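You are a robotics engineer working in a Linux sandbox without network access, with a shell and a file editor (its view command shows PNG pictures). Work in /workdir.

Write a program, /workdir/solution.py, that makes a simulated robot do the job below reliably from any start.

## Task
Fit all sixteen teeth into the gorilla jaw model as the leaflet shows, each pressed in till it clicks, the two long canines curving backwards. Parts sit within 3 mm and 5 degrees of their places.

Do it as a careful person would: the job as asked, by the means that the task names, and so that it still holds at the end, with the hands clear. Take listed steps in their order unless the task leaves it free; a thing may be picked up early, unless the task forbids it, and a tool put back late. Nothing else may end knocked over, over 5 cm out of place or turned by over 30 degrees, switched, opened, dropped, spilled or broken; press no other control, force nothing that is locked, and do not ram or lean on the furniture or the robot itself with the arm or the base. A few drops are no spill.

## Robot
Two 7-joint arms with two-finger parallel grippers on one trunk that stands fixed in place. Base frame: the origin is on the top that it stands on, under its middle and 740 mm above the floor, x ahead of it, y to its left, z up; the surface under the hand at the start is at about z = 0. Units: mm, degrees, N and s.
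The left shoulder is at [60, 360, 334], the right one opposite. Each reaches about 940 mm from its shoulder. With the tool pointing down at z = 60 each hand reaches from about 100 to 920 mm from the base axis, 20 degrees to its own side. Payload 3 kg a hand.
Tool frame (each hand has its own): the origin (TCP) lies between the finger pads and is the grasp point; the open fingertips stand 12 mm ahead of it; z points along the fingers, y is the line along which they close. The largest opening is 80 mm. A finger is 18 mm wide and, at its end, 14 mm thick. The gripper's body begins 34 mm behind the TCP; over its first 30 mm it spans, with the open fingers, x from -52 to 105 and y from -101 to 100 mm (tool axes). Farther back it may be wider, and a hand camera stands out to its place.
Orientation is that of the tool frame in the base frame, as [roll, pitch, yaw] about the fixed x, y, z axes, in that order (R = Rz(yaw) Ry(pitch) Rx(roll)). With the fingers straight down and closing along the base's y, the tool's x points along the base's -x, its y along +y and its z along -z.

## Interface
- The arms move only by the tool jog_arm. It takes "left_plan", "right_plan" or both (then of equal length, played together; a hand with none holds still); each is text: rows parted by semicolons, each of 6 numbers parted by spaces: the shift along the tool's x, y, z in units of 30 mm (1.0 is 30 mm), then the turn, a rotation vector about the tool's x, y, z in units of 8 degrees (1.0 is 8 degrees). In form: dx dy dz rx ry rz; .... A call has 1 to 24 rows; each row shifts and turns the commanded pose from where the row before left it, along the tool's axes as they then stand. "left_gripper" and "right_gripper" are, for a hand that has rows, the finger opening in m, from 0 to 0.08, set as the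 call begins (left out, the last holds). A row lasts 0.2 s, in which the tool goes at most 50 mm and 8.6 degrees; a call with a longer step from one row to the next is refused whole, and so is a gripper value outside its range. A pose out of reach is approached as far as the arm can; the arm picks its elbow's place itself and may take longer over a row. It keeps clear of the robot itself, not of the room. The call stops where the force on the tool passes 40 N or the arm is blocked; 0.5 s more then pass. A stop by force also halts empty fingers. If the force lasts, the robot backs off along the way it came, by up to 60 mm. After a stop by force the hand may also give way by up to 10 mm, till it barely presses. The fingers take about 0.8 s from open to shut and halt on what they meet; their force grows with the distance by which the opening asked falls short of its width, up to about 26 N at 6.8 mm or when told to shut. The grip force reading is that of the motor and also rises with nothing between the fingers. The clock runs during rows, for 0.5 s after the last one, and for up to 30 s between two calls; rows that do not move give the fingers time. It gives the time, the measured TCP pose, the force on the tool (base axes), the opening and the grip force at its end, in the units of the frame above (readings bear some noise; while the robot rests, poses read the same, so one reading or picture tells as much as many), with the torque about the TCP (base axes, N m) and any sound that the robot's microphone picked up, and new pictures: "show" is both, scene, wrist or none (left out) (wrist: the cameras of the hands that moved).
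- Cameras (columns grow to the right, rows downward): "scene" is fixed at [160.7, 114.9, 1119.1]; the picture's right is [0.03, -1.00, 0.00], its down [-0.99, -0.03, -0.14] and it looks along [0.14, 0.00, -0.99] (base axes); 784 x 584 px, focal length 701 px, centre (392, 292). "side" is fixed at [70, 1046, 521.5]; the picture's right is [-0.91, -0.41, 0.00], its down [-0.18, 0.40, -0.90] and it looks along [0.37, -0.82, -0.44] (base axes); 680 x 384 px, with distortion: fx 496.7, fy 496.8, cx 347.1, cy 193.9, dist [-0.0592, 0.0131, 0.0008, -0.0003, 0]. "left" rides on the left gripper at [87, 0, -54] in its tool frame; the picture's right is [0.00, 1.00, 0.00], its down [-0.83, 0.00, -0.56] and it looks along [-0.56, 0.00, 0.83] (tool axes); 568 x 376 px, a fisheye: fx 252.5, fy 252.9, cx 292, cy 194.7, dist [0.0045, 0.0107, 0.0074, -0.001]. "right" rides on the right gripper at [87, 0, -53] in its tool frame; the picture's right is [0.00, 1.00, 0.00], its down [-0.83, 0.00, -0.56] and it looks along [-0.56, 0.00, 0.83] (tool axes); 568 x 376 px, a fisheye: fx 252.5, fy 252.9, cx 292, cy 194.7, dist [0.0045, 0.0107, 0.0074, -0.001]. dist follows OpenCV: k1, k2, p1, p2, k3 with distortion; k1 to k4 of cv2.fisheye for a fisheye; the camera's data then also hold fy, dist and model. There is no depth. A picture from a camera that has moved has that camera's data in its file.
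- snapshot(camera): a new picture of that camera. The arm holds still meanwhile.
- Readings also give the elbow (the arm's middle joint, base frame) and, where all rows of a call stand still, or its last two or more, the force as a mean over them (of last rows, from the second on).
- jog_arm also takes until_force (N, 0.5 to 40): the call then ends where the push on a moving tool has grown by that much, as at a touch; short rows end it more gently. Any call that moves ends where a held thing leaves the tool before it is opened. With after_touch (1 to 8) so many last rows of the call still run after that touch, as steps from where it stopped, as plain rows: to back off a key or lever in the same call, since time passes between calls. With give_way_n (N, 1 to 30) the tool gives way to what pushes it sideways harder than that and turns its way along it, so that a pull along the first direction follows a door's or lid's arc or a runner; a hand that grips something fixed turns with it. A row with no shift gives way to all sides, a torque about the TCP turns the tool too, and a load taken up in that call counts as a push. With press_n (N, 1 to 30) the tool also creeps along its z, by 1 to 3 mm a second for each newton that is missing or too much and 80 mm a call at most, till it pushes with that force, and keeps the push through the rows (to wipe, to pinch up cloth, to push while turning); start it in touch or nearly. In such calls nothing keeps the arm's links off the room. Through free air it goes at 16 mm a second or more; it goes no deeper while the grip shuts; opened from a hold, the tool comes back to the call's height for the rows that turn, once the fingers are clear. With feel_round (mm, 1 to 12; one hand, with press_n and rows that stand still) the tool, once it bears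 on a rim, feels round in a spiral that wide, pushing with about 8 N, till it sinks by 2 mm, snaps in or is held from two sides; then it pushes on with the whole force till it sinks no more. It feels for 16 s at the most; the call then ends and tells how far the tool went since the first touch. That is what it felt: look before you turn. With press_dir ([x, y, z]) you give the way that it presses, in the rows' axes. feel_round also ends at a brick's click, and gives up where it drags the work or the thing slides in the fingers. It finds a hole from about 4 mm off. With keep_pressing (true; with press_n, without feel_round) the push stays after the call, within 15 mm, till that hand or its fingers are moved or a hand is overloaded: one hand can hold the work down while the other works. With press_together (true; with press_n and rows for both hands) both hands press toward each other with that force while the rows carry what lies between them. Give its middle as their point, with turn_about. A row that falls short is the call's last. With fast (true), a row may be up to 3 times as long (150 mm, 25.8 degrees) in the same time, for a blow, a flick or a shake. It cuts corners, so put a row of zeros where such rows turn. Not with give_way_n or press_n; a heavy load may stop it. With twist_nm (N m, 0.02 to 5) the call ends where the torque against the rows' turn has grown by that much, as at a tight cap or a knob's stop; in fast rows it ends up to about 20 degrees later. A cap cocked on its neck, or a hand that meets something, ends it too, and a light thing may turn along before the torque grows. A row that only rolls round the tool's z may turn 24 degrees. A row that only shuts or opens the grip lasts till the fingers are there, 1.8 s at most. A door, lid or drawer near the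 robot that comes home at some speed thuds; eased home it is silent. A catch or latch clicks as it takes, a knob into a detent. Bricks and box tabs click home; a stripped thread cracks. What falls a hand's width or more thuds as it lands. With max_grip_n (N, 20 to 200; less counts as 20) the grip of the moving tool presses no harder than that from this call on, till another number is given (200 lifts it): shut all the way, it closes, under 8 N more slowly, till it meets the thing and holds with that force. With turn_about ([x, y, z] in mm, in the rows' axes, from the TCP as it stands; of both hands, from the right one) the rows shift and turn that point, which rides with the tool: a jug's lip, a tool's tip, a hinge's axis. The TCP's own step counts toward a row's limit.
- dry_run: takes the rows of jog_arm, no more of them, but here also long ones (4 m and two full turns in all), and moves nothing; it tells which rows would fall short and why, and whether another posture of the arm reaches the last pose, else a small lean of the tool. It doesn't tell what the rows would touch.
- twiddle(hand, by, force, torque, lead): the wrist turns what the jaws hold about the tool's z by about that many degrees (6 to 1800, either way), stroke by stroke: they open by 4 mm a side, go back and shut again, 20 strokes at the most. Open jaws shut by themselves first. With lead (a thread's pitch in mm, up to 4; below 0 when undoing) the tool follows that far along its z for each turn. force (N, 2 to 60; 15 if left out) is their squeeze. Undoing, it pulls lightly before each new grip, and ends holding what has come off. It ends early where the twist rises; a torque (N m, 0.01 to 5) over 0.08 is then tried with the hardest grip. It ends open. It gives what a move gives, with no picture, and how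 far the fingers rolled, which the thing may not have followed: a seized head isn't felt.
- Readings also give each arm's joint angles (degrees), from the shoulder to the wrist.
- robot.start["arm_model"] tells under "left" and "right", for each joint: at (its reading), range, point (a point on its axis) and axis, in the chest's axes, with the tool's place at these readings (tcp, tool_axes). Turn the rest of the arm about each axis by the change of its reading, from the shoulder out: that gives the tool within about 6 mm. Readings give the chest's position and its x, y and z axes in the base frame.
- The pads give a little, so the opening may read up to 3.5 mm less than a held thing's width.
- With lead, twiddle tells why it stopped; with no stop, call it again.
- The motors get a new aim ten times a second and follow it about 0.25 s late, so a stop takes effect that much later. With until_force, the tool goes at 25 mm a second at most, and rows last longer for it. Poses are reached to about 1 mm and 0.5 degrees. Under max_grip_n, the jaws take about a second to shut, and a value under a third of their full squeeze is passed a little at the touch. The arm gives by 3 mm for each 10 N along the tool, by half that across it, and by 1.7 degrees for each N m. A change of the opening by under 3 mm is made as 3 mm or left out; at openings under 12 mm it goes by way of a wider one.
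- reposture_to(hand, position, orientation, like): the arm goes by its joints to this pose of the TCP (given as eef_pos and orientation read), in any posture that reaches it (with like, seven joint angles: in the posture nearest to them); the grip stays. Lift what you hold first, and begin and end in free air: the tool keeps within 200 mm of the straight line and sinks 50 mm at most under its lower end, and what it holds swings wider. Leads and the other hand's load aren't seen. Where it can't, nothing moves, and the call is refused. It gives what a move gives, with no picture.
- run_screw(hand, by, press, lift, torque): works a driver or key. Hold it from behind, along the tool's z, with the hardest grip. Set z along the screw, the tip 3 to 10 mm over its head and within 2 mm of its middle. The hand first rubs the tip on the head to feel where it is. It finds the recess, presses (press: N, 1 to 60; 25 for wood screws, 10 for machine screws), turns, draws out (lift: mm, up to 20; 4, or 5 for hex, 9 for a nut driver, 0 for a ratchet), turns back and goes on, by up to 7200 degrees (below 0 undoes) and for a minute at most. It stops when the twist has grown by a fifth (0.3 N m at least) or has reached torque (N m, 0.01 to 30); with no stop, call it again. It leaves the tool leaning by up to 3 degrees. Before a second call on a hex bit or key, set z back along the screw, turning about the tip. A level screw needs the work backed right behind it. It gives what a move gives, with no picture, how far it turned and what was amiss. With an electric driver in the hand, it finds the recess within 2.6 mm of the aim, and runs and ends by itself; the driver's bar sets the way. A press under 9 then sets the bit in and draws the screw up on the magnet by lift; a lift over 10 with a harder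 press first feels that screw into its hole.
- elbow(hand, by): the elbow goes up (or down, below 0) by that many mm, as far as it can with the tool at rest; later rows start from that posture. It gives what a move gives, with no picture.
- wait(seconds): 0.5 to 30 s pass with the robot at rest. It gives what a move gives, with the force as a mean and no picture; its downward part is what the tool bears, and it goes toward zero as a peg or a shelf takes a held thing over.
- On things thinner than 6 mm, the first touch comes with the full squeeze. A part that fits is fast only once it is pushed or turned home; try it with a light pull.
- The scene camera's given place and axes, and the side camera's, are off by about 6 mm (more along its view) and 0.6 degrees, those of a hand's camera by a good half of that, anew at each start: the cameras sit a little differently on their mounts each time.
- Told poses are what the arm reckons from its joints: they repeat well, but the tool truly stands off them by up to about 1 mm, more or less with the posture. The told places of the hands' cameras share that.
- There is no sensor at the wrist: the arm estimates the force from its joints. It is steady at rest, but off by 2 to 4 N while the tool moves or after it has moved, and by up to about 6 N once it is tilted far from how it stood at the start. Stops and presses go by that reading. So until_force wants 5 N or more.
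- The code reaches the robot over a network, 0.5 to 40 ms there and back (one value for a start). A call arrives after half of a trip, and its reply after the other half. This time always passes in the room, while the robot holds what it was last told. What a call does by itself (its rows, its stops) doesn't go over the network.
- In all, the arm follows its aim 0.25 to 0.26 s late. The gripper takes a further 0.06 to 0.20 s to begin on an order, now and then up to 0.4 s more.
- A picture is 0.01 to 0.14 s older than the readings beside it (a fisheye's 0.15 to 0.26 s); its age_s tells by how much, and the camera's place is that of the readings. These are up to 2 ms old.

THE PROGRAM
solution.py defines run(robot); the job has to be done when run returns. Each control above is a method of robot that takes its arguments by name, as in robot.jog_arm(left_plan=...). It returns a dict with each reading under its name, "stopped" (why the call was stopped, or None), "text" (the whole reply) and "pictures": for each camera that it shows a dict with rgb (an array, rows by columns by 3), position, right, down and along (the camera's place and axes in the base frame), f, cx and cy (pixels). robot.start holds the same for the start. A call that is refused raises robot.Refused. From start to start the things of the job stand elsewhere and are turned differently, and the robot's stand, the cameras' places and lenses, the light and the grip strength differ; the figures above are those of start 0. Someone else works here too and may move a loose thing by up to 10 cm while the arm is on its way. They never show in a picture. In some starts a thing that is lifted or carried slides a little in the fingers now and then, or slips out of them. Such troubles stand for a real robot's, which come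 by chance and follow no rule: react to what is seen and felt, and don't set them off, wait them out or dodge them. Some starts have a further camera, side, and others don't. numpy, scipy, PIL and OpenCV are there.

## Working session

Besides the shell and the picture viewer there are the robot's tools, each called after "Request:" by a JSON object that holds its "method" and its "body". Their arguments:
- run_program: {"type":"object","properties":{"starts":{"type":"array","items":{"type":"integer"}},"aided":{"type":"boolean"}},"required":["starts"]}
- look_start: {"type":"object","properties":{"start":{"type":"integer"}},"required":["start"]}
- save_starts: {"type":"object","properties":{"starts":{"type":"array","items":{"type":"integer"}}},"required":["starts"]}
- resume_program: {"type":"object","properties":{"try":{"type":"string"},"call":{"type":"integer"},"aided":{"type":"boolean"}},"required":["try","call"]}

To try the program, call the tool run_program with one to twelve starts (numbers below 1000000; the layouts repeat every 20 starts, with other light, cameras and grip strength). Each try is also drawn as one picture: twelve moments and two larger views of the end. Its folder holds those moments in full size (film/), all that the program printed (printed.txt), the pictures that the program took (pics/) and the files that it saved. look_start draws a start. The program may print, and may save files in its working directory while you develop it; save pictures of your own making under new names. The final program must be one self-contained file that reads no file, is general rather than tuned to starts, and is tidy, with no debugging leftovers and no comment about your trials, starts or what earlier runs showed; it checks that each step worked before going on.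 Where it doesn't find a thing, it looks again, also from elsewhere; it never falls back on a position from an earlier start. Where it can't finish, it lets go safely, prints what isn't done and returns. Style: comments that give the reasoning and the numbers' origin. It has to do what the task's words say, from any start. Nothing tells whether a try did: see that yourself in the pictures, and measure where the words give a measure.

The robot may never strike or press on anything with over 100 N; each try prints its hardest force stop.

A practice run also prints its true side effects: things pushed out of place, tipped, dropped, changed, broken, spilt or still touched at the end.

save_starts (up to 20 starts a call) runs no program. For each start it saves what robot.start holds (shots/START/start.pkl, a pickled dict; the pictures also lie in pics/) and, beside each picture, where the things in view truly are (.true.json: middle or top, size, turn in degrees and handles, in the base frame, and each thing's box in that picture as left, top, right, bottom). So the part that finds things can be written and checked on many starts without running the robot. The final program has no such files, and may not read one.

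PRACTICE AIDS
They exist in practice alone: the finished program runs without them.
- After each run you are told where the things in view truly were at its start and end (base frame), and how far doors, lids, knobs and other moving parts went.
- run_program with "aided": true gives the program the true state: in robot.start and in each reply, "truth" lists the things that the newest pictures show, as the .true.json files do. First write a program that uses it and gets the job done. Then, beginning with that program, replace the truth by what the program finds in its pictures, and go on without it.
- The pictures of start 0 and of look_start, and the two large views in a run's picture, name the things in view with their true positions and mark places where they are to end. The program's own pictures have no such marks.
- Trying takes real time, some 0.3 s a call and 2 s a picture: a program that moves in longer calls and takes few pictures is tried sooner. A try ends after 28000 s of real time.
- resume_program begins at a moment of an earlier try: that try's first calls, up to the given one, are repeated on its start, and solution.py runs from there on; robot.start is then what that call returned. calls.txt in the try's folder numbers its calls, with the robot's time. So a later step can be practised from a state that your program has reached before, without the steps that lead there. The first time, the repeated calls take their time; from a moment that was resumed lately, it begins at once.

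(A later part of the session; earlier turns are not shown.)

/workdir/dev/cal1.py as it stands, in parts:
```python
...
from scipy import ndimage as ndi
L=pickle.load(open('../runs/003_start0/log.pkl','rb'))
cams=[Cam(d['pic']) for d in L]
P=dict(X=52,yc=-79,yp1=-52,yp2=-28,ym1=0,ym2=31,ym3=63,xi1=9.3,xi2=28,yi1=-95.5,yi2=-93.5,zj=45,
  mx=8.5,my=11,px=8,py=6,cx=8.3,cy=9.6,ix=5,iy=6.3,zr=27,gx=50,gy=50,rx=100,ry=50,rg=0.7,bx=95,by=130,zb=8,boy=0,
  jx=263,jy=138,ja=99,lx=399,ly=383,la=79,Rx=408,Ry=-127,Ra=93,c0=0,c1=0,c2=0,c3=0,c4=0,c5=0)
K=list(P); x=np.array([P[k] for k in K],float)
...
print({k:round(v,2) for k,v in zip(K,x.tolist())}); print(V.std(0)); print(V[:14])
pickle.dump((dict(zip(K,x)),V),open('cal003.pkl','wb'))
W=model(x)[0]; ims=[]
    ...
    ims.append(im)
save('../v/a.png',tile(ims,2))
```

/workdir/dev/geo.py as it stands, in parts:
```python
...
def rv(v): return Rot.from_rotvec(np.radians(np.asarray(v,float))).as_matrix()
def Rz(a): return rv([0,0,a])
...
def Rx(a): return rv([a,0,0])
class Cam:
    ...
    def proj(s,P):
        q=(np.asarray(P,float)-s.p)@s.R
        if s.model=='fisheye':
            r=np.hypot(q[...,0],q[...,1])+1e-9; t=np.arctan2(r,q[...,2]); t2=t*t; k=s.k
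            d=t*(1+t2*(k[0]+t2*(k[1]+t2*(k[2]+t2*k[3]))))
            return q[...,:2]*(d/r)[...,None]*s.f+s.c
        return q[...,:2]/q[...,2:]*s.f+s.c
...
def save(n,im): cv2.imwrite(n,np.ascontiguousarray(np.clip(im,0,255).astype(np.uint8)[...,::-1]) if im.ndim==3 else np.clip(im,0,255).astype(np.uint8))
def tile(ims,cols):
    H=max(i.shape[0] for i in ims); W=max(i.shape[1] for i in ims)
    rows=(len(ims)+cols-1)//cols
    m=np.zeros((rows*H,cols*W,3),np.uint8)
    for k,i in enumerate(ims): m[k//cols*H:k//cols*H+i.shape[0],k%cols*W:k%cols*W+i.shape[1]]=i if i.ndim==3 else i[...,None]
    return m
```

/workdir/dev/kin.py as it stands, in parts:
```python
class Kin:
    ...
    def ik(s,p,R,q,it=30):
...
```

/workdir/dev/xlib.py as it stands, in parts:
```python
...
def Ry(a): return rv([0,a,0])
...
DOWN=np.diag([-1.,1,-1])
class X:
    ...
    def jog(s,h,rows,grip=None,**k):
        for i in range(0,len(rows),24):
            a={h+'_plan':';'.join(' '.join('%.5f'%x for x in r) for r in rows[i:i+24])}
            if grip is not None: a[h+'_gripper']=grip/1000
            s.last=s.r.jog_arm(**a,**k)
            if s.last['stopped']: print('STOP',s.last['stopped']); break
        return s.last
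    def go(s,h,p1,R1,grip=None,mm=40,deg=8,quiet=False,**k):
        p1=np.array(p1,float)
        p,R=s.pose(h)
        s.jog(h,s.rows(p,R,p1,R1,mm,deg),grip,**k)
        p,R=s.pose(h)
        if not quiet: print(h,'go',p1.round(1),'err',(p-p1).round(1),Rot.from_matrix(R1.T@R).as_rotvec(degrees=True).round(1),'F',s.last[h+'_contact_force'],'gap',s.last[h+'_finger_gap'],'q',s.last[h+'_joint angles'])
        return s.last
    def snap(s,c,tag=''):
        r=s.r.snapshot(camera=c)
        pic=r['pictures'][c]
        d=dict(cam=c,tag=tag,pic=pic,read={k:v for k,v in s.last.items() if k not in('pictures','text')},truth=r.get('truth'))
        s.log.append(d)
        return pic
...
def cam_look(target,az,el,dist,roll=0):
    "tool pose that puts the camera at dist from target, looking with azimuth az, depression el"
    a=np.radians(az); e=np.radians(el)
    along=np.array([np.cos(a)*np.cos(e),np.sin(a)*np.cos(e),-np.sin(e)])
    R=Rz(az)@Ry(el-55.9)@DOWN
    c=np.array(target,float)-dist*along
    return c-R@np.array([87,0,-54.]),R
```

View /workdir/v/a.png

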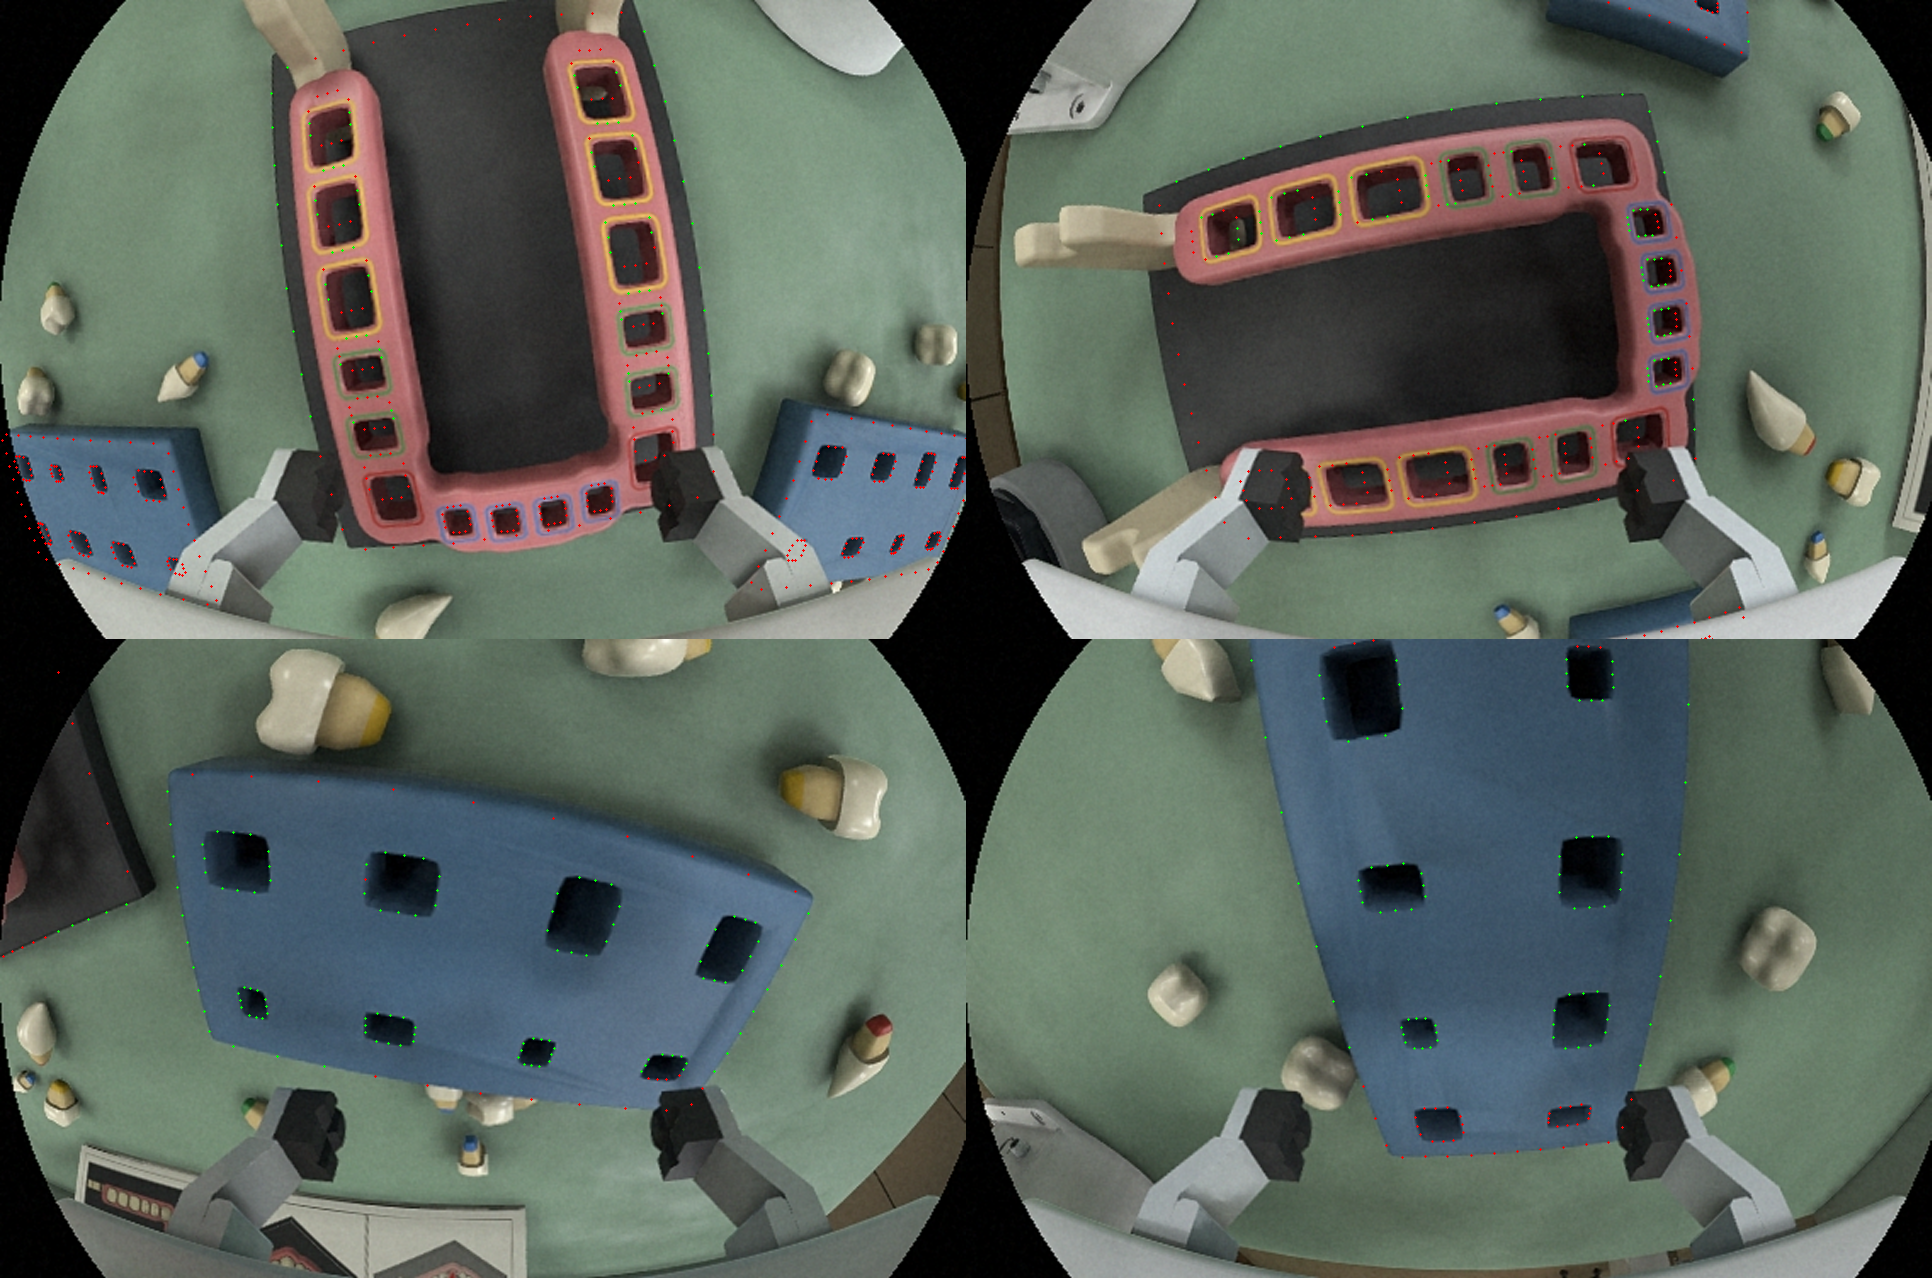

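```bash
cd /workdir/dev; sed -i 's/^P=dict(X=52.*/P=dict(X=50,yc=-82,yp1=-56,yp2=-33,ym1=-6,ym2=25,ym3=56,xi1=9,xi2=27,yi1=-97,yi2=-95,zj=48,/; s/zr=27,gx=50,gy=50/zr=27,gx=50,gy=52/; s/zb=8,/zb=10,/; s/jx=263,jy=138,ja=99,lx=399,ly=383,la=79,Rx=408,Ry=-127,Ra=93,c0=0,c1=0,c2=0,c3=0,c4=0,c5=0/jx=264,jy=139,ja=99,lx=402,ly=383.7,la=78.5,Rx=410,Ry=-120,Ra=95,c0=0.2,c1=0.9,c2=2.5,c3=0.2,c4=-0.2,c5=0.2/' cal1.py; python3 cal1.py
```

```text
0 2000 0.5604582975068441
1 1993 0.46983431730495917
2 1989 0.20060536966689776
3 1984 0.19429471123330083
4 1951 0.19315245237042206
5 1948 0.18452355316210742
6 1943 0.1840422959221194
7 1939 0.18497251742194
{'X': 50.12, 'yc': -81.79, 'yp1': -55.82, 'yp2': -33.23, 'ym1': -6.73, 'ym2': 23.8, 'ym3': 54.35, 'xi1': 9.0, 'xi2': 26.94, 'yi1': -96.91, 'yi2': -94.92, 'zj': 49.26, 'mx': 8.28, 'my': 10.8, 'px': 7.76, 'py': 5.78, 'cx': 7.75, 'cy': 9.25, 'ix': 4.78, 'iy': 5.77, 'zr': 27.63, 'gx': 50.02, 'gy': 51.84, 'rx': 98.69, 'ry': 50.91, 'rg': 0.63, 'bx': 94.65, 'by': 129.62, 'zb': 9.88, 'boy': 2.34, 'jx': 266.17, 'jy': 139.06, 'ja': 99.02, 'lx': 402.4, 'ly': 383.72, 'la': 78.5, 'Rx': 410.0, 'Ry': -120.22, 'Ra': 95.1, 'c0': 0.21, 'c1': 1.01, 'c2': 2.35, 'c3': 0.21, 'c4': -0.17, 'c5': 0.22}
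[0.371 0.441 0.571 0.028 0.032 0.021]
[[-0.129  0.817 -0.741 -0.017  0.013 -0.002]
 [-0.345 -0.064  0.849 -0.012 -0.024 -0.024]
 [-0.008 -0.42  -0.139  0.049  0.02  -0.035]
 [ 0.201 -0.16  -1.33   0.021  0.009  0.016]
 [ 0.542  0.937 -1.124 -0.035  0.036  0.009]
 [ 0.289 -0.666  0.237  0.065  0.022  0.025]
 [-0.82  -0.213 -0.119  0.018 -0.033  0.01 ]
 [ 0.033 -0.946  0.604  0.057  0.02   0.036]
 [-0.181 -0.867  0.856  0.043  0.01  -0.047]
 [ 0.06   0.201  0.57  -0.072  0.012  0.013]
 [ 0.     0.     0.     0.     0.     0.   ]
 [ 0.     0.     0.     0.     0.     0.   ]
 [ 0.     0.     0.     0.     0.     0.   ]
 [ 0.14   0.129  0.177 -0.004  0.016 -0.009]]
```

View /workdir/v/a.png

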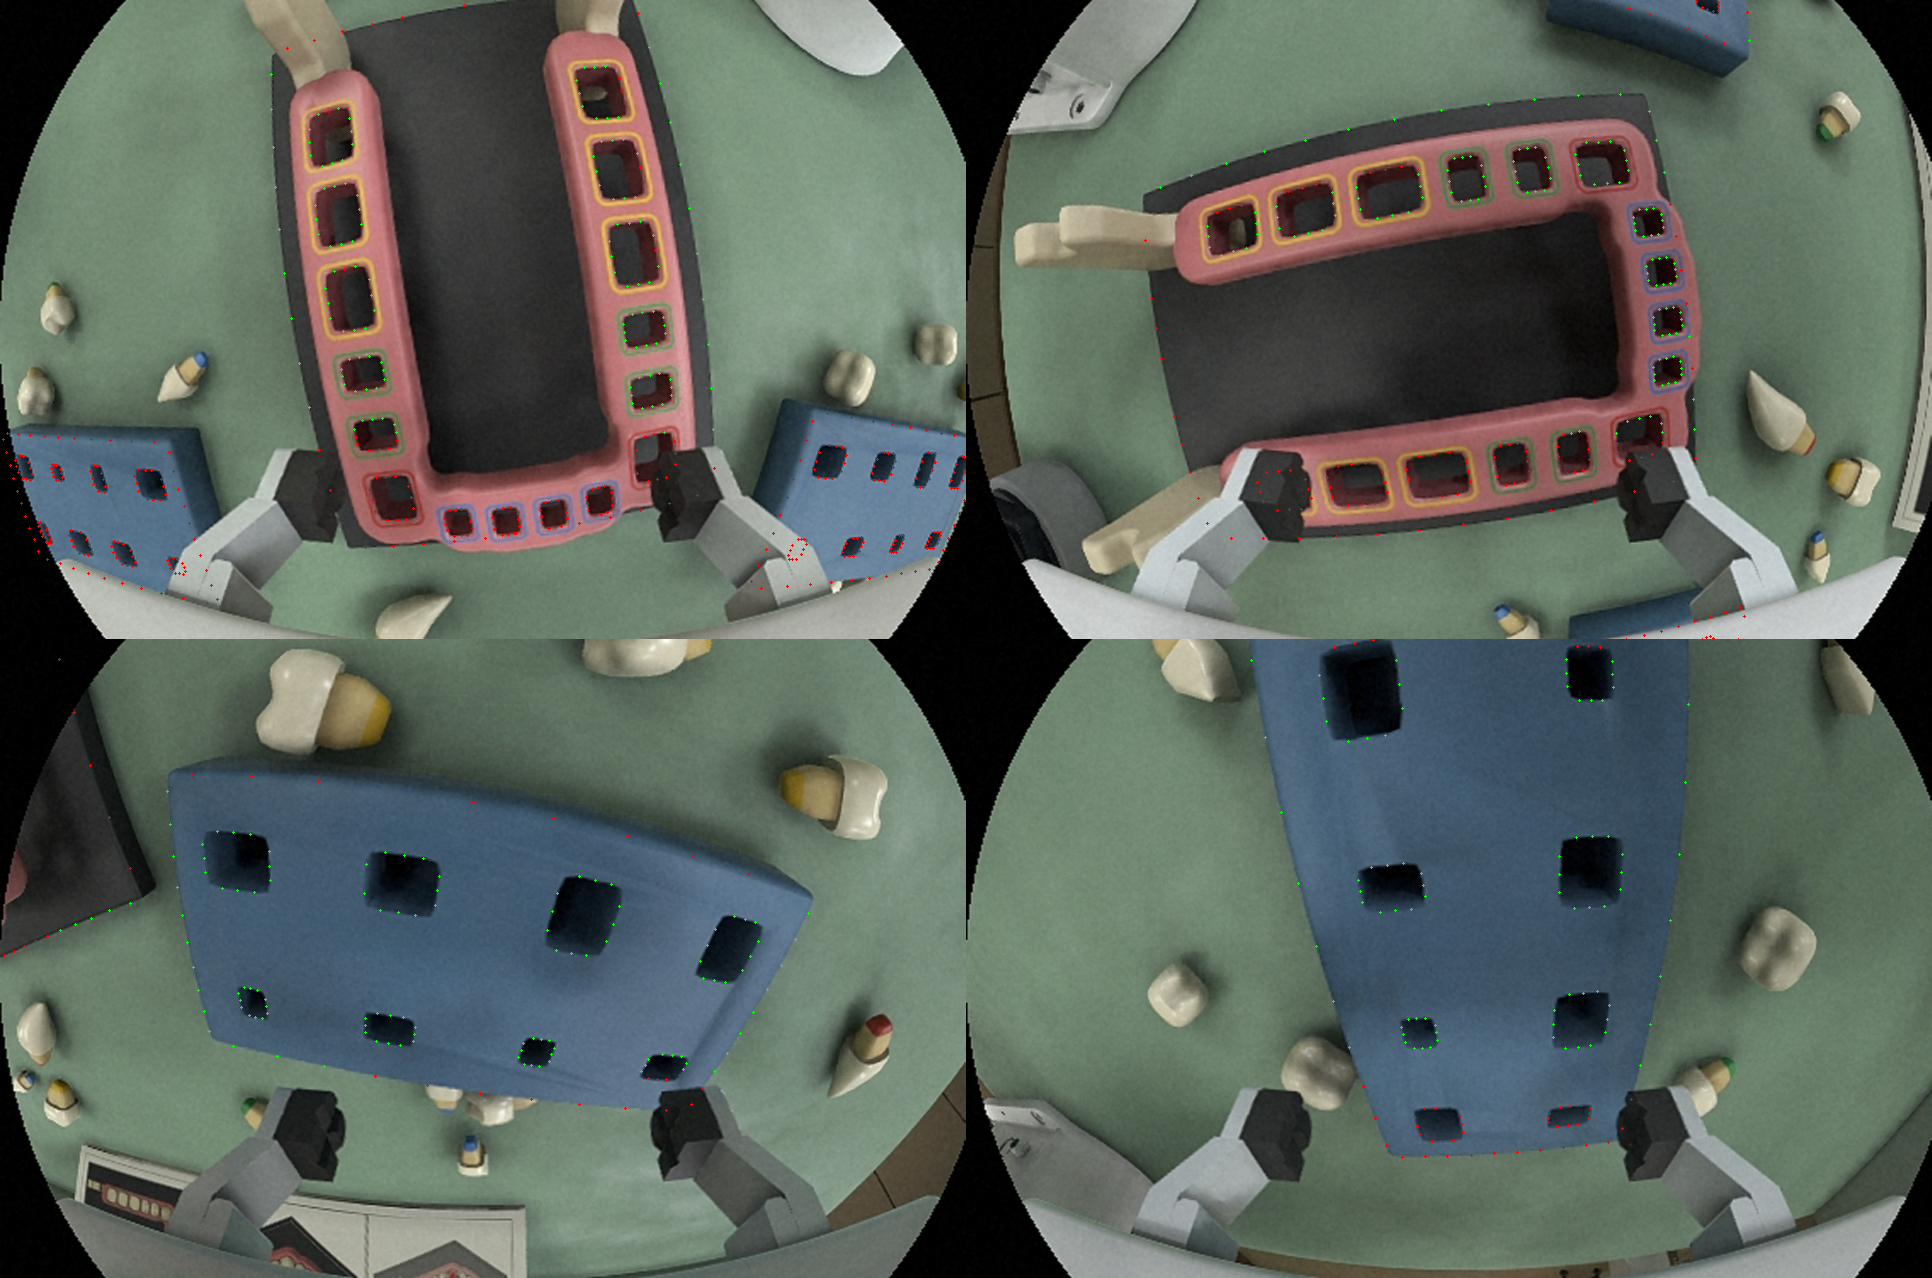

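```bash
cd /workdir/dev; cat > shape.py <<'EOF'
from geo import *
from scipy import ndimage as ndi
import sys
L=pickle.load(open('../runs/003_start0/log.pkl','rb')); CP,V0=pickle.load(open('cal003.pkl','rb'))
corr=np.array([CP['c%d'%i] for i in range(6)])
A=np.radians(np.arange(0,360,11.25))
def ring(z,hx,hy,e=2.,oy=0,ox=0,A=A):
    c,s=np.cos(A),np.sin(A); r=(abs(c)**e+abs(s)**e)**(-1/e)
    return np.c_[ox+hx*r*c,oy+hy*r*s,z+0*c]
# rows: z,hx,hy,e,oy
S=dict(
 m=dict(root=[[0,8,10.5,5,0],[-6,8,10.5,5,0],[-13,6,8.5,5,0],[-17,4,6.5,5,0]],crown=[[0,11.5,13,3.2,0],[3,12.6,14.1,3.2,0],[6,13,14.5,3.2,0],[9,12.8,14.3,3.2,0],[12,11.5,13,3.2,0]],cusp=[[10,6.5,7,6,7],[14,4.3,4.6,6,7],[16.2,2.2,2.4,6,7],[17,.6,.6,6,7]]),
 p=dict(root=[[0,7.5,5.5,5,0],[-6,7.5,5.5,5,0],[-13,5.5,4,5,0],[-17,4,2.3,5,0]],crown=[[0,10.3,9.3,2.8,0],[3,11.2,10.2,2.8,0],[6,11.5,10.5,2.8,0],[9,11.3,10,2.8,0],[13,10,8,2.8,0]],cusp=[[11,5.5,8,5.3,0],[16,3.3,4.5,5.3,0],[19,1.3,1.5,5.3,0],[20,.4,.4,5.3,0]]),
 i=dict(root=[[0,4.5,5.5,5,0],[-6,4.5,5.5,5,0],[-13,3.5,4,5,0],[-18,2,2.3,5,0]],crown=[[0,7.5,8,3,0],[3,7.8,8.3,3,0],[7,8,8.5,3,0],[11,8,6.5,3,0],[15,7.8,4.4,3,0],[19,7.6,2.2,3,0],[22,7.3,.6,3,0]],cusp=[]),
 c=dict(root=[[0,7.5,9,5,0],[-7,7.5,9,5,0],[-16,5.3,7,5,0],[-20,4,5.3,5,0]],crown=[[0,11.5,12.5,2.4,0],[4,11.8,12.8,2.4,0],[9,12,13,2.4,0],[15,10.3,11,2.4,.8],[22,8,9,2.4,2],[29,6,6.5,2.4,3.7],[36,3.6,4,2.4,6],[41,1.8,2,2.4,7.8],[44,.5,.5,2.4,9]],cusp=[]))
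def parts(k,s):
    r=[ring(*x) for x in s['root']]; c=[ring(*x) for x in s['crown']]
    out=[(3,np.vstack(r[2:])),(2,np.vstack(r[:3]))]
    if k=='c': out+=[(1,np.vstack(c[:4]))]+[(1,np.vstack(c[i:i+2])) for i in range(3,len(c)-1)]
    else: out.append((1,np.vstack(c)))
    if len(s['cusp']):
        for sx in(-1,1):
            for sy in((-1,1) if k=='m' else (1,)):
                out.append((1,np.vstack([ring(z,hx,hy,2,oy*sy,ox*sx,A[::2]) for z,hx,hy,ox,oy in s['cusp']])))
    return out
def contour(cam,pt,R,t,step=2.5):
    V=np.vstack([v for _,v in pt]); uv=cam.proj(V@R.T+t); eye=(cam.p-t)@R
    zt=pt[0][1][0,2]; order=[3,2,1] if eye[2]>0 else [3,1,2] if eye[2]>zt else [1,2,3]
    o=np.floor(uv.min(0))-4; sz=((uv.max(0)-o+4)*3).astype(int); lab=np.zeros(sz[::-1],np.uint8)
    st=np.cumsum([0]+[len(v) for _,v in pt]); E=[]
    for l in order:
        for j,(ll,v) in enumerate(pt):
            if ll!=l: continue
            h=cv2.convexHull(uv[st[j]:st[j+1]].astype(np.float32),returnPoints=False)[:,0]+st[j]
            cv2.fillConvexPoly(lab,np.round((uv[h]-o)*48).astype(np.int32),l,8,4)
            h2=np.roll(h,-1); d=uv[h2]-uv[h]; ln=np.linalg.norm(d,axis=1); cs=np.cumsum(ln); s=np.arange(step/2,cs[-1],step); i=np.searchsorted(cs,s)
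            f=1-(cs[i]-s)/ln[i]; E.append((h[i],h2[i],f,np.c_[d[i,1],-d[i,0]]/ln[i,None],np.full(len(i),l)))
    a,b,f,n,l=[np.concatenate(x) for x in zip(*E)]; q=uv[a]+f[:,None]*(uv[b]-uv[a])
    at=lambda q: lab[tuple(np.round((q-o)*3).astype(int).T[::-1])]
    li,lo=at(q-.8*n),at(q+.5*n); lo2=at(q+2*n); rank=np.array([-1]+[order.index(x) for x in(1,2,3)])
    ok=(li==l)&(rank[lo]<rank[l])&(lo2!=l)
    return a[ok],b[ok],f[ok],n[ok],l[ok],lo[ok],q[ok],lab,o
def meas(c,uv,n,rng):
    s=np.arange(-rng-2,rng+2.01,.25); q=(uv[:,None]+s[:,None]*n[:,None]).astype(np.float32)
    pr=cv2.remap(c.f32,q[...,0],q[...,1],cv2.INTER_CUBIC); m=pr.mean(-1,keepdims=True); pr=np.concatenate([m,2.5*(pr-m)],-1)
    g=np.linalg.norm(ndi.gaussian_filter1d(pr,2.5,axis=1,order=1),axis=-1)[:,8:-8]*4; s=s[8:-8]; k=g.argmax(1); i=np.arange(len(k)); kk=np.clip(k,1,len(s)-2)
    a,b,d=g[i,kk-1],g[i,kk],g[i,kk+1]; off=s[kk]+.25*np.clip(.5*(a-d)/(a-2*b+d-1e-9),-1,1)
    return (k==kk)&(b>8),uv+off[:,None]*n
INST=dict(c=[('can',[468,590,11],96,(90,270))],m=[('mol70',[339,498,12],70,(0,)),('mol66',[533,44,11],66,(90,))],i=[('inc94',[530,376,9],94,(0,)),('inc86',[319,-27,7],86,(90,))],p=[('pre',[511,264,10],78,(0,))])
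res={}
for k in sys.argv[1]:
    s={a:np.array(b,float) for a,b in S[k].items()}; views=[]; poses=[]
    for tag,cen,tilt,rolls in INST[k]:
        cs=[Cam(d['pic'],corr+V0[i]) for i,d in enumerate(L) if d['tag']==tag]
        for c in cs:
            c.f32=c.rgb.astype(np.float32); f=cv2.GaussianBlur(c.f32,(0,0),.8); t=f.sum(-1)+1
            rg=(f[...,0]-f[...,1])/t; yb=(f[...,0]+f[...,1]-2*f[...,2])/t
            c.lab=np.where(rg>-.01,np.where(yb>.22,2,1),0)
        pt=parts(k,s); mid=np.array([0,0,(s['root'][-1,0]+max(v[:,2].max() for _,v in pt))/2]); best=[]
        for hd in range(0,360,4):
            for ro in rolls:
                R=Rz(hd)@Rx(tilt)@Rz(ro); t=cen-R@mid; sc=0
                for c in cs[::2]:
                    *_,lab,o=contour(c,pt,R,t); lab=lab[::3,::3]; o=o.astype(int); im=c.lab[o[1]:o[1]+lab.shape[0],o[0]:o[0]+lab.shape[1]]
                    if im.shape==lab.shape: sc+=((im==lab)&(lab>0)).sum()
                best.append((sc,hd,ro))
        _,hd,ro=max(best); R=Rz(hd)@Rx(tilt)@Rz(ro); print(tag,hd,ro); poses.append([R,cen-R@mid])
        views+=[(c,len(poses)-1) for c in cs]
    # free shape directions
    B=[]
    def unit(name,idx):
        d={a:np.zeros_like(b) for a,b in s.items()}; d[name][idx]=1; B.append(d)
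    unit('root',(slice(0,2),1)); unit('root',(slice(0,2),2)); unit('root',(1,0)); unit('root',(slice(None),3))
    for i in(2,3):
        for j in range(3): unit('root',(i,j))
    for i in range(len(s['crown'])):
        for j in(1,2)+((4,) if k=='c' and i>1 else ()): unit('crown',(i,j))
    unit('crown',(slice(None),3)); unit('crown',(-1,0))
    if k in'ic': unit('crown',(2,0))
    if len(s['cusp']):
        for i in range(3): unit('cusp',(i,1)); unit('cusp',(i,2))
        unit('cusp',(slice(2,4),0)); unit('cusp',(slice(None),3))
        if k=='m': unit('cusp',(slice(None),4))
    W=np.zeros((len(views),3)); acc=np.zeros(len(B))
    for it,rng in enumerate((6,5,4,3,3,3,2,2,2,1.5,1.5,1.5,1.5,1.5)):
        pt=parts(k,s); V=np.vstack([v for _,v in pt]); dV=[np.vstack([v for _,v in parts(k,{a:s[a]+1e-3*d[a] for a in s})]) for d in B]
        nb=len(B); N=nb+6*len(poses)+3*len(views); H=np.zeros((N,N)); g=np.zeros(N); rs=[]
        for vi,(c,pi) in enumerate(views):
            R,t=poses[pi]; t=t+W[vi]; a,b,f,n,l,lo,q,_,_=contour(c,pt,R,t); ok,m=meas(c,q,n,rng); a,b,f,n,m=a[ok],b[ok],f[ok],n[ok],m[ok]
            F=lambda V,R,t: ((c.proj((V[a]+f[:,None]*(V[b]-V[a]))@R.T+t)-m)*n).sum(1)
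            r=F(V,R,t); rs.append(r); J=[F(v,R,t) for v in dV]+[F(V,R,t+1e-3*e) for e in np.eye(3)]+[F(V,rv(1e-3*e)@R,t) for e in np.eye(3)]; J=((np.array(J+J[nb:nb+3])-r)/1e-3).T
            ii=np.r_[np.arange(nb),nb+6*pi+np.arange(6),nb+6*len(poses)+3*vi+np.arange(3)]; w=1/(1+(r/(.25*rng))**2)/.5**2
            H[np.ix_(ii,ii)]+=J.T@(J*w[:,None]); g[ii]+=J.T@(w*r)
        j=np.arange(N-W.size,N); H[j,j]+=1/.5**2; g[j]+=W.ravel()/.5**2; j=np.arange(nb); H[j,j]+=1e5 if it<3 else 2.; g[j]+=acc*1.; H+=np.eye(N)*.01
        d=-np.linalg.solve(H,g); acc+=d[:nb]
        for x,bb in zip(d,B):
            for a in s: s[a]+=x*bb[a]
        for pi,p in enumerate(poses): e=d[nb+6*pi:nb+6*pi+6]; p[1]=p[1]+e[:3]; p[0]=rv(e[3:])@p[0]
        W+=d[N-W.size:].reshape(-1,3)
    r=np.concatenate(rs); print(k,'res',np.median(abs(r)),len(r),W.std(0))
    for a in s: print(a,s[a].round(2).tolist())
    pt=parts(k,s); V=np.vstack([v for _,v in pt]); print('size',V.max(0)-V.min(0))
    for R,t in poses: print('centre',t+R@(V.max(0)+V.min(0))/2,'up in tooth',R[2],'tilt',np.degrees(np.arccos(R[2,2])),'neck z',t[2],'lowest',(V@R.T+t)[:,2].min())
    ims=[]
    for vi,(c,pi) in enumerate(views):
        R,t=poses[pi]; a,b,f,n,l,lo,q,_,_=contour(c,pt,R,t+W[vi]); m=q.mean(0); sc=280/(np.ptp(q,axis=0).max()+6)
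        im=cv2.warpAffine(c.rgb,np.array([[sc,0,160-sc*m[0]],[0,sc,160-sc*m[1]]]),(320,320),flags=cv2.INTER_CUBIC)
        for u in (q-m)*sc+160: cv2.circle(im,(int(round(u[0])),int(round(u[1]))),1,(255,0,255),-1)
        ims.append(im)
    res[k]=ims; pickle.dump(s,open(f'shape_{k}.pkl','wb'))
save('../v/a.png',tile([im for k in res for im in res[k][::2]],6))
EOF
time python3 shape.py mpic
```

```text
mol70 180 0
mol66 72 90
m res 0.18138049906860765 1534 [0.466 0.518 0.748]
root [[0.0, 7.95, 10.46, 4.9, 0.0], [-6.89, 7.95, 10.46, 4.9, 0.0], [-12.02, 6.37, 8.23, 4.9, 0.0], [-16.49, 4.4, 5.52, 4.9, 0.0]]
crown [[0.0, 11.82, 13.11, 3.37, 0.0], [3.0, 12.96, 14.33, 3.37, 0.0], [6.0, 12.89, 14.56, 3.37, 0.0], [9.0, 13.02, 14.55, 3.37, 0.0], [13.01, 12.34, 13.52, 3.37, 0.0]]
cusp [[10.0, 6.06, 6.74, 6.36, 6.87], [14.0, 5.39, 6.14, 6.36, 6.87], [16.42, 2.95, 2.72, 6.36, 6.87], [17.22, 0.6, 0.6, 6.36, 6.87]]
size [26.03  29.112 33.716]
centre [340.002 498.45   11.613] up in tooth [-0.001  0.936  0.351] tilt 69.43399672288925 neck z 11.485167443575145 lowest -0.8774789915397392
centre [534.503  44.062  11.133] up in tooth [ 0.907 -0.001  0.422] tilt 65.03194482613512 neck z 10.97953074465136 lowest 0.0238504362924985
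pre 136 0
p res 0.17836401814822453 1157 [0.442 0.548 0.745]
root [[0.0, 7.46, 5.37, 5.54, 0.0], [-7.04, 7.46, 5.37, 5.54, 0.0], [-12.02, 5.79, 4.32, 5.54, 0.0], [-16.84, 3.75, 2.85, 5.54, 0.0]]
crown [[0.0, 10.34, 9.46, 3.66, 0.0], [3.0, 11.39, 10.13, 3.66, 0.0], [6.0, 11.52, 10.14, 3.66, 0.0], [9.0, 11.49, 10.28, 3.66, 0.0], [13.47, 10.96, 8.94, 3.66, 0.0]]
cusp [[11.0, 5.71, 9.78, 5.89, 0.0], [16.0, 4.01, 5.82, 5.89, 0.0], [18.48, 1.79, 2.33, 5.89, 0.0], [19.48, 0.4, 0.4, 5.89, 0.0]]
size [23.212 20.554 36.319]
centre [511.723 265.287   9.73 ] up in tooth [-0.036  0.977  0.21 ] tilt 77.89552916819899 neck z 9.453935066587395 lowest 0.1104460098857114
inc94 92 0
inc86 40 90
i res 0.15920362954287798 1718 [0.587 0.269 0.78 ]
root [[0.0, 4.5, 5.44, 5.12, 0.0], [-6.84, 4.5, 5.44, 5.12, 0.0], [-12.0, 3.47, 4.24, 5.12, 0.0], [-16.85, 2.35, 2.75, 5.12, 0.0]]
crown [[0.0, 7.16, 7.93, 3.32, 0.0], [3.0, 7.52, 8.54, 3.32, 0.0], [8.86, 7.9, 8.41, 3.32, 0.0], [11.0, 7.95, 7.36, 3.32, 0.0], [15.0, 7.83, 4.47, 3.32, 0.0], [19.0, 8.13, 3.26, 3.32, 0.0], [22.44, 7.68, 1.23, 3.32, 0.0]]
cusp []
size [16.262 17.087 39.292]
centre [531.56  376.325   7.562] up in tooth [ 0.045  0.997 -0.064] tilt 93.68727222140575 neck z 7.741959757016038 lowest -1.274394165446906
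centre [320.382 -27.129   6.12 ] up in tooth [ 0.998 -0.029  0.064] tilt 86.32950119212238 neck z 5.9412108220351 lowest -1.4104110230167937
can 104 90
c res 0.18157521539767785 1796 [0.673 0.598 0.684]
root [[0.0, 7.22, 8.91, 5.49, 0.0], [-7.04, 7.22, 8.91, 5.49, 0.0], [-16.04, 5.75, 6.94, 5.49, 0.0], [-20.77, 3.59, 4.68, 5.49, 0.0]]
crown [[0.0, 11.35, 12.31, 2.97, 0.0], [4.0, 11.98, 13.03, 2.97, 0.0], [10.76, 11.73, 12.75, 2.97, 0.09], [15.0, 10.25, 11.77, 2.97, 0.51], [22.0, 8.15, 9.92, 2.97, 1.84], [29.0, 6.45, 7.72, 2.97, 3.99], [36.0, 4.16, 4.96, 2.97, 7.08], [41.0, 1.91, 2.43, 2.97, 9.77], [42.88, 0.73, 0.52, 2.97, 10.71]]
cusp []
size [23.954 26.068 63.649]
centre [468.944 590.376  10.945] up in tooth [ 0.994  0.057 -0.095] tilt 95.46226849823039 neck z 11.997016177918237 lowest -0.7956401313752544
real	0m5.968s
user	0m5.957s
sys	0m0.216s
```

View /workdir/v/a.png

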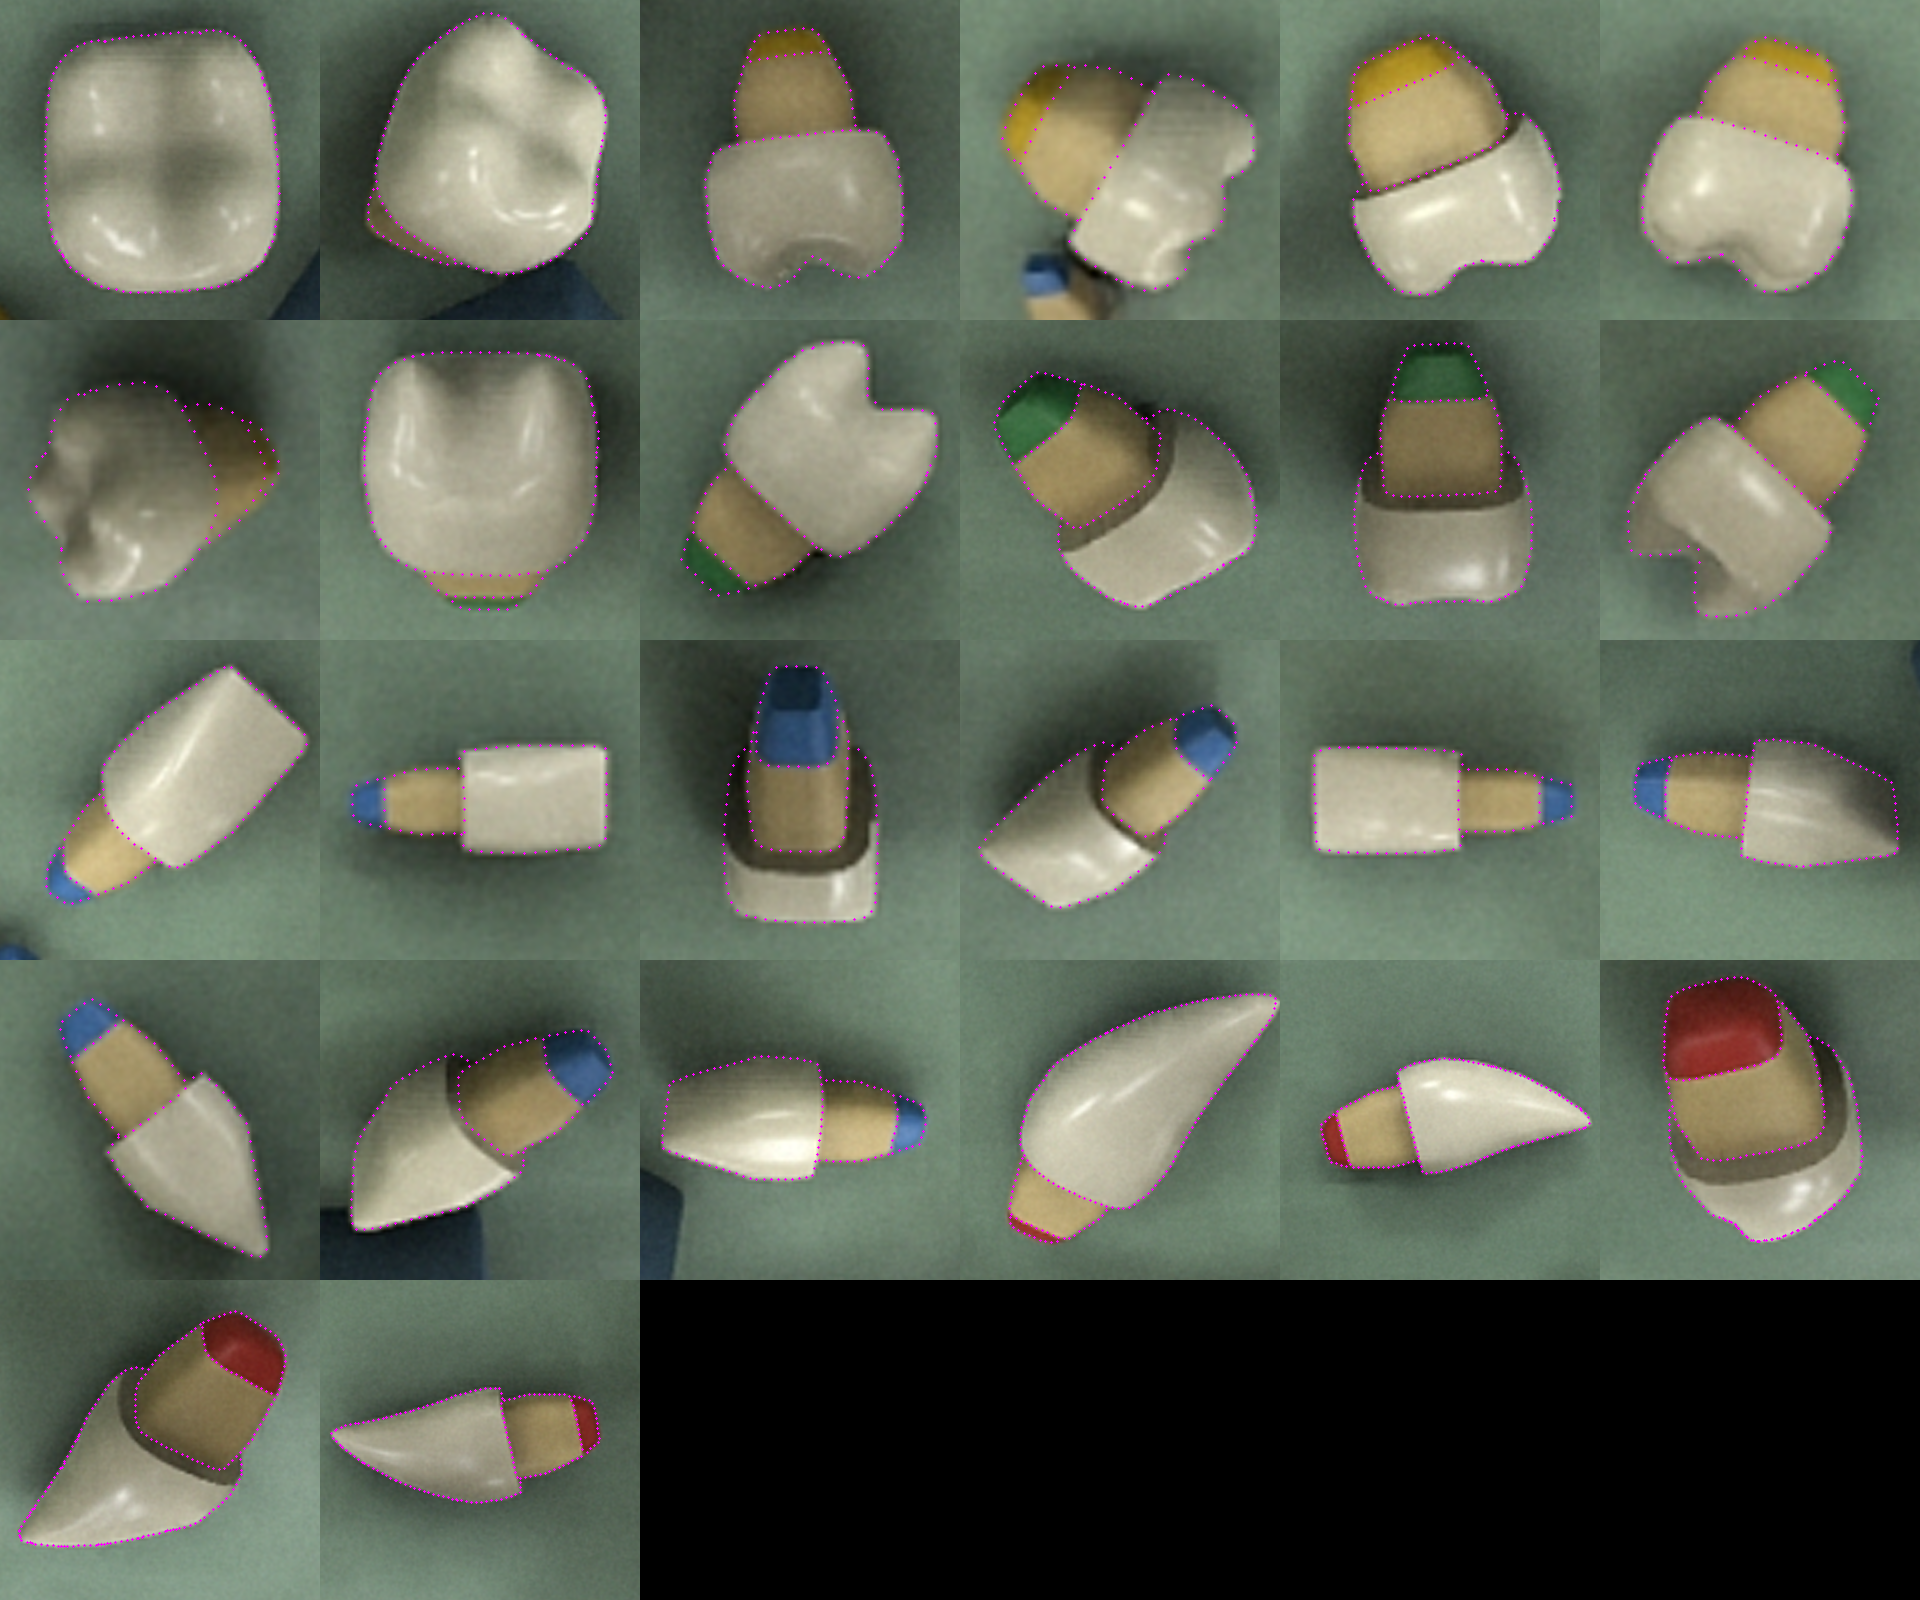

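```bash
cd /workdir/dev; cat > e3.py <<'EOF'
def run(robot):
    x=X(robot); k={h:Kin(robot.start,h) for h in('left','right')}
    def rep(h,p,R):
        q,ok,m=k[h].ik(np.array(p,float),R,k[h].q0); print(q.round(),ok,m)
        try: x.last=robot.reposture_to(hand=h,position=list(map(float,p)),orientation=list(Rot.from_matrix(R).as_euler('xyz',degrees=True)),like=list(q))
        except robot.Refused as e: print('refused',e); return
        x.go(h,p,R)
    h='right'
    x.go('left',[450,450,300],DOWN)
    # fingertip and body reach, by touching the table
    for az,th,g in [(0,0,80),(0,0,0),(0,20,40),(0,35,40),(0,45,40),(0,55,40),(0,-20,40),(0,-30,40),(0,-40,40)]:
        R=Rz(-90)@Ry(th)@DOWN
        p=np.array([480,-420,70.]); rep(h,p+[0,0,60],R); x.go(h,p,R,grip=g)
        r=x.go(h,p-[0,0,66],R,until_force=6,mm=3); print('TOUCH',th,g,r[h+'_eef_pos'],r[h+'_contact_force'],r[h+'_moment'],r['stopped'])
        r=x.jog(h,[np.zeros(6)]*2); print('   rest',r[h+'_eef_pos'],r[h+'_contact_force'],r[h+'_moment'])
        x.go(h,p+[0,0,60],R,quiet=True)
    rep(h,[420,-30,200],DOWN); x.go(h,[420,-30,200],DOWN,grip=80)
    for yaw in (0,90,-90):
        rep(h,[420,-30,200],Rz(yaw)@DOWN)
        rep('left',*cam_look([420,-30,230],-90,10,300)); x.snap('left','hand'); x.snap('scene','hand')
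    rep(h,[420,-30,200],Rz(90)@DOWN);  x.go(h,[420,-30,200],Rz(90)@DOWN,grip=20); x.jog(h,[np.zeros(6)]*4)
    rep('left',*cam_look([420,-30,200],-90,10,190)); x.snap('left','hand')
    x.save()
EOF
cat xlib.py kin.py e3.py > ../solution.py
```

```text
(no output)
```

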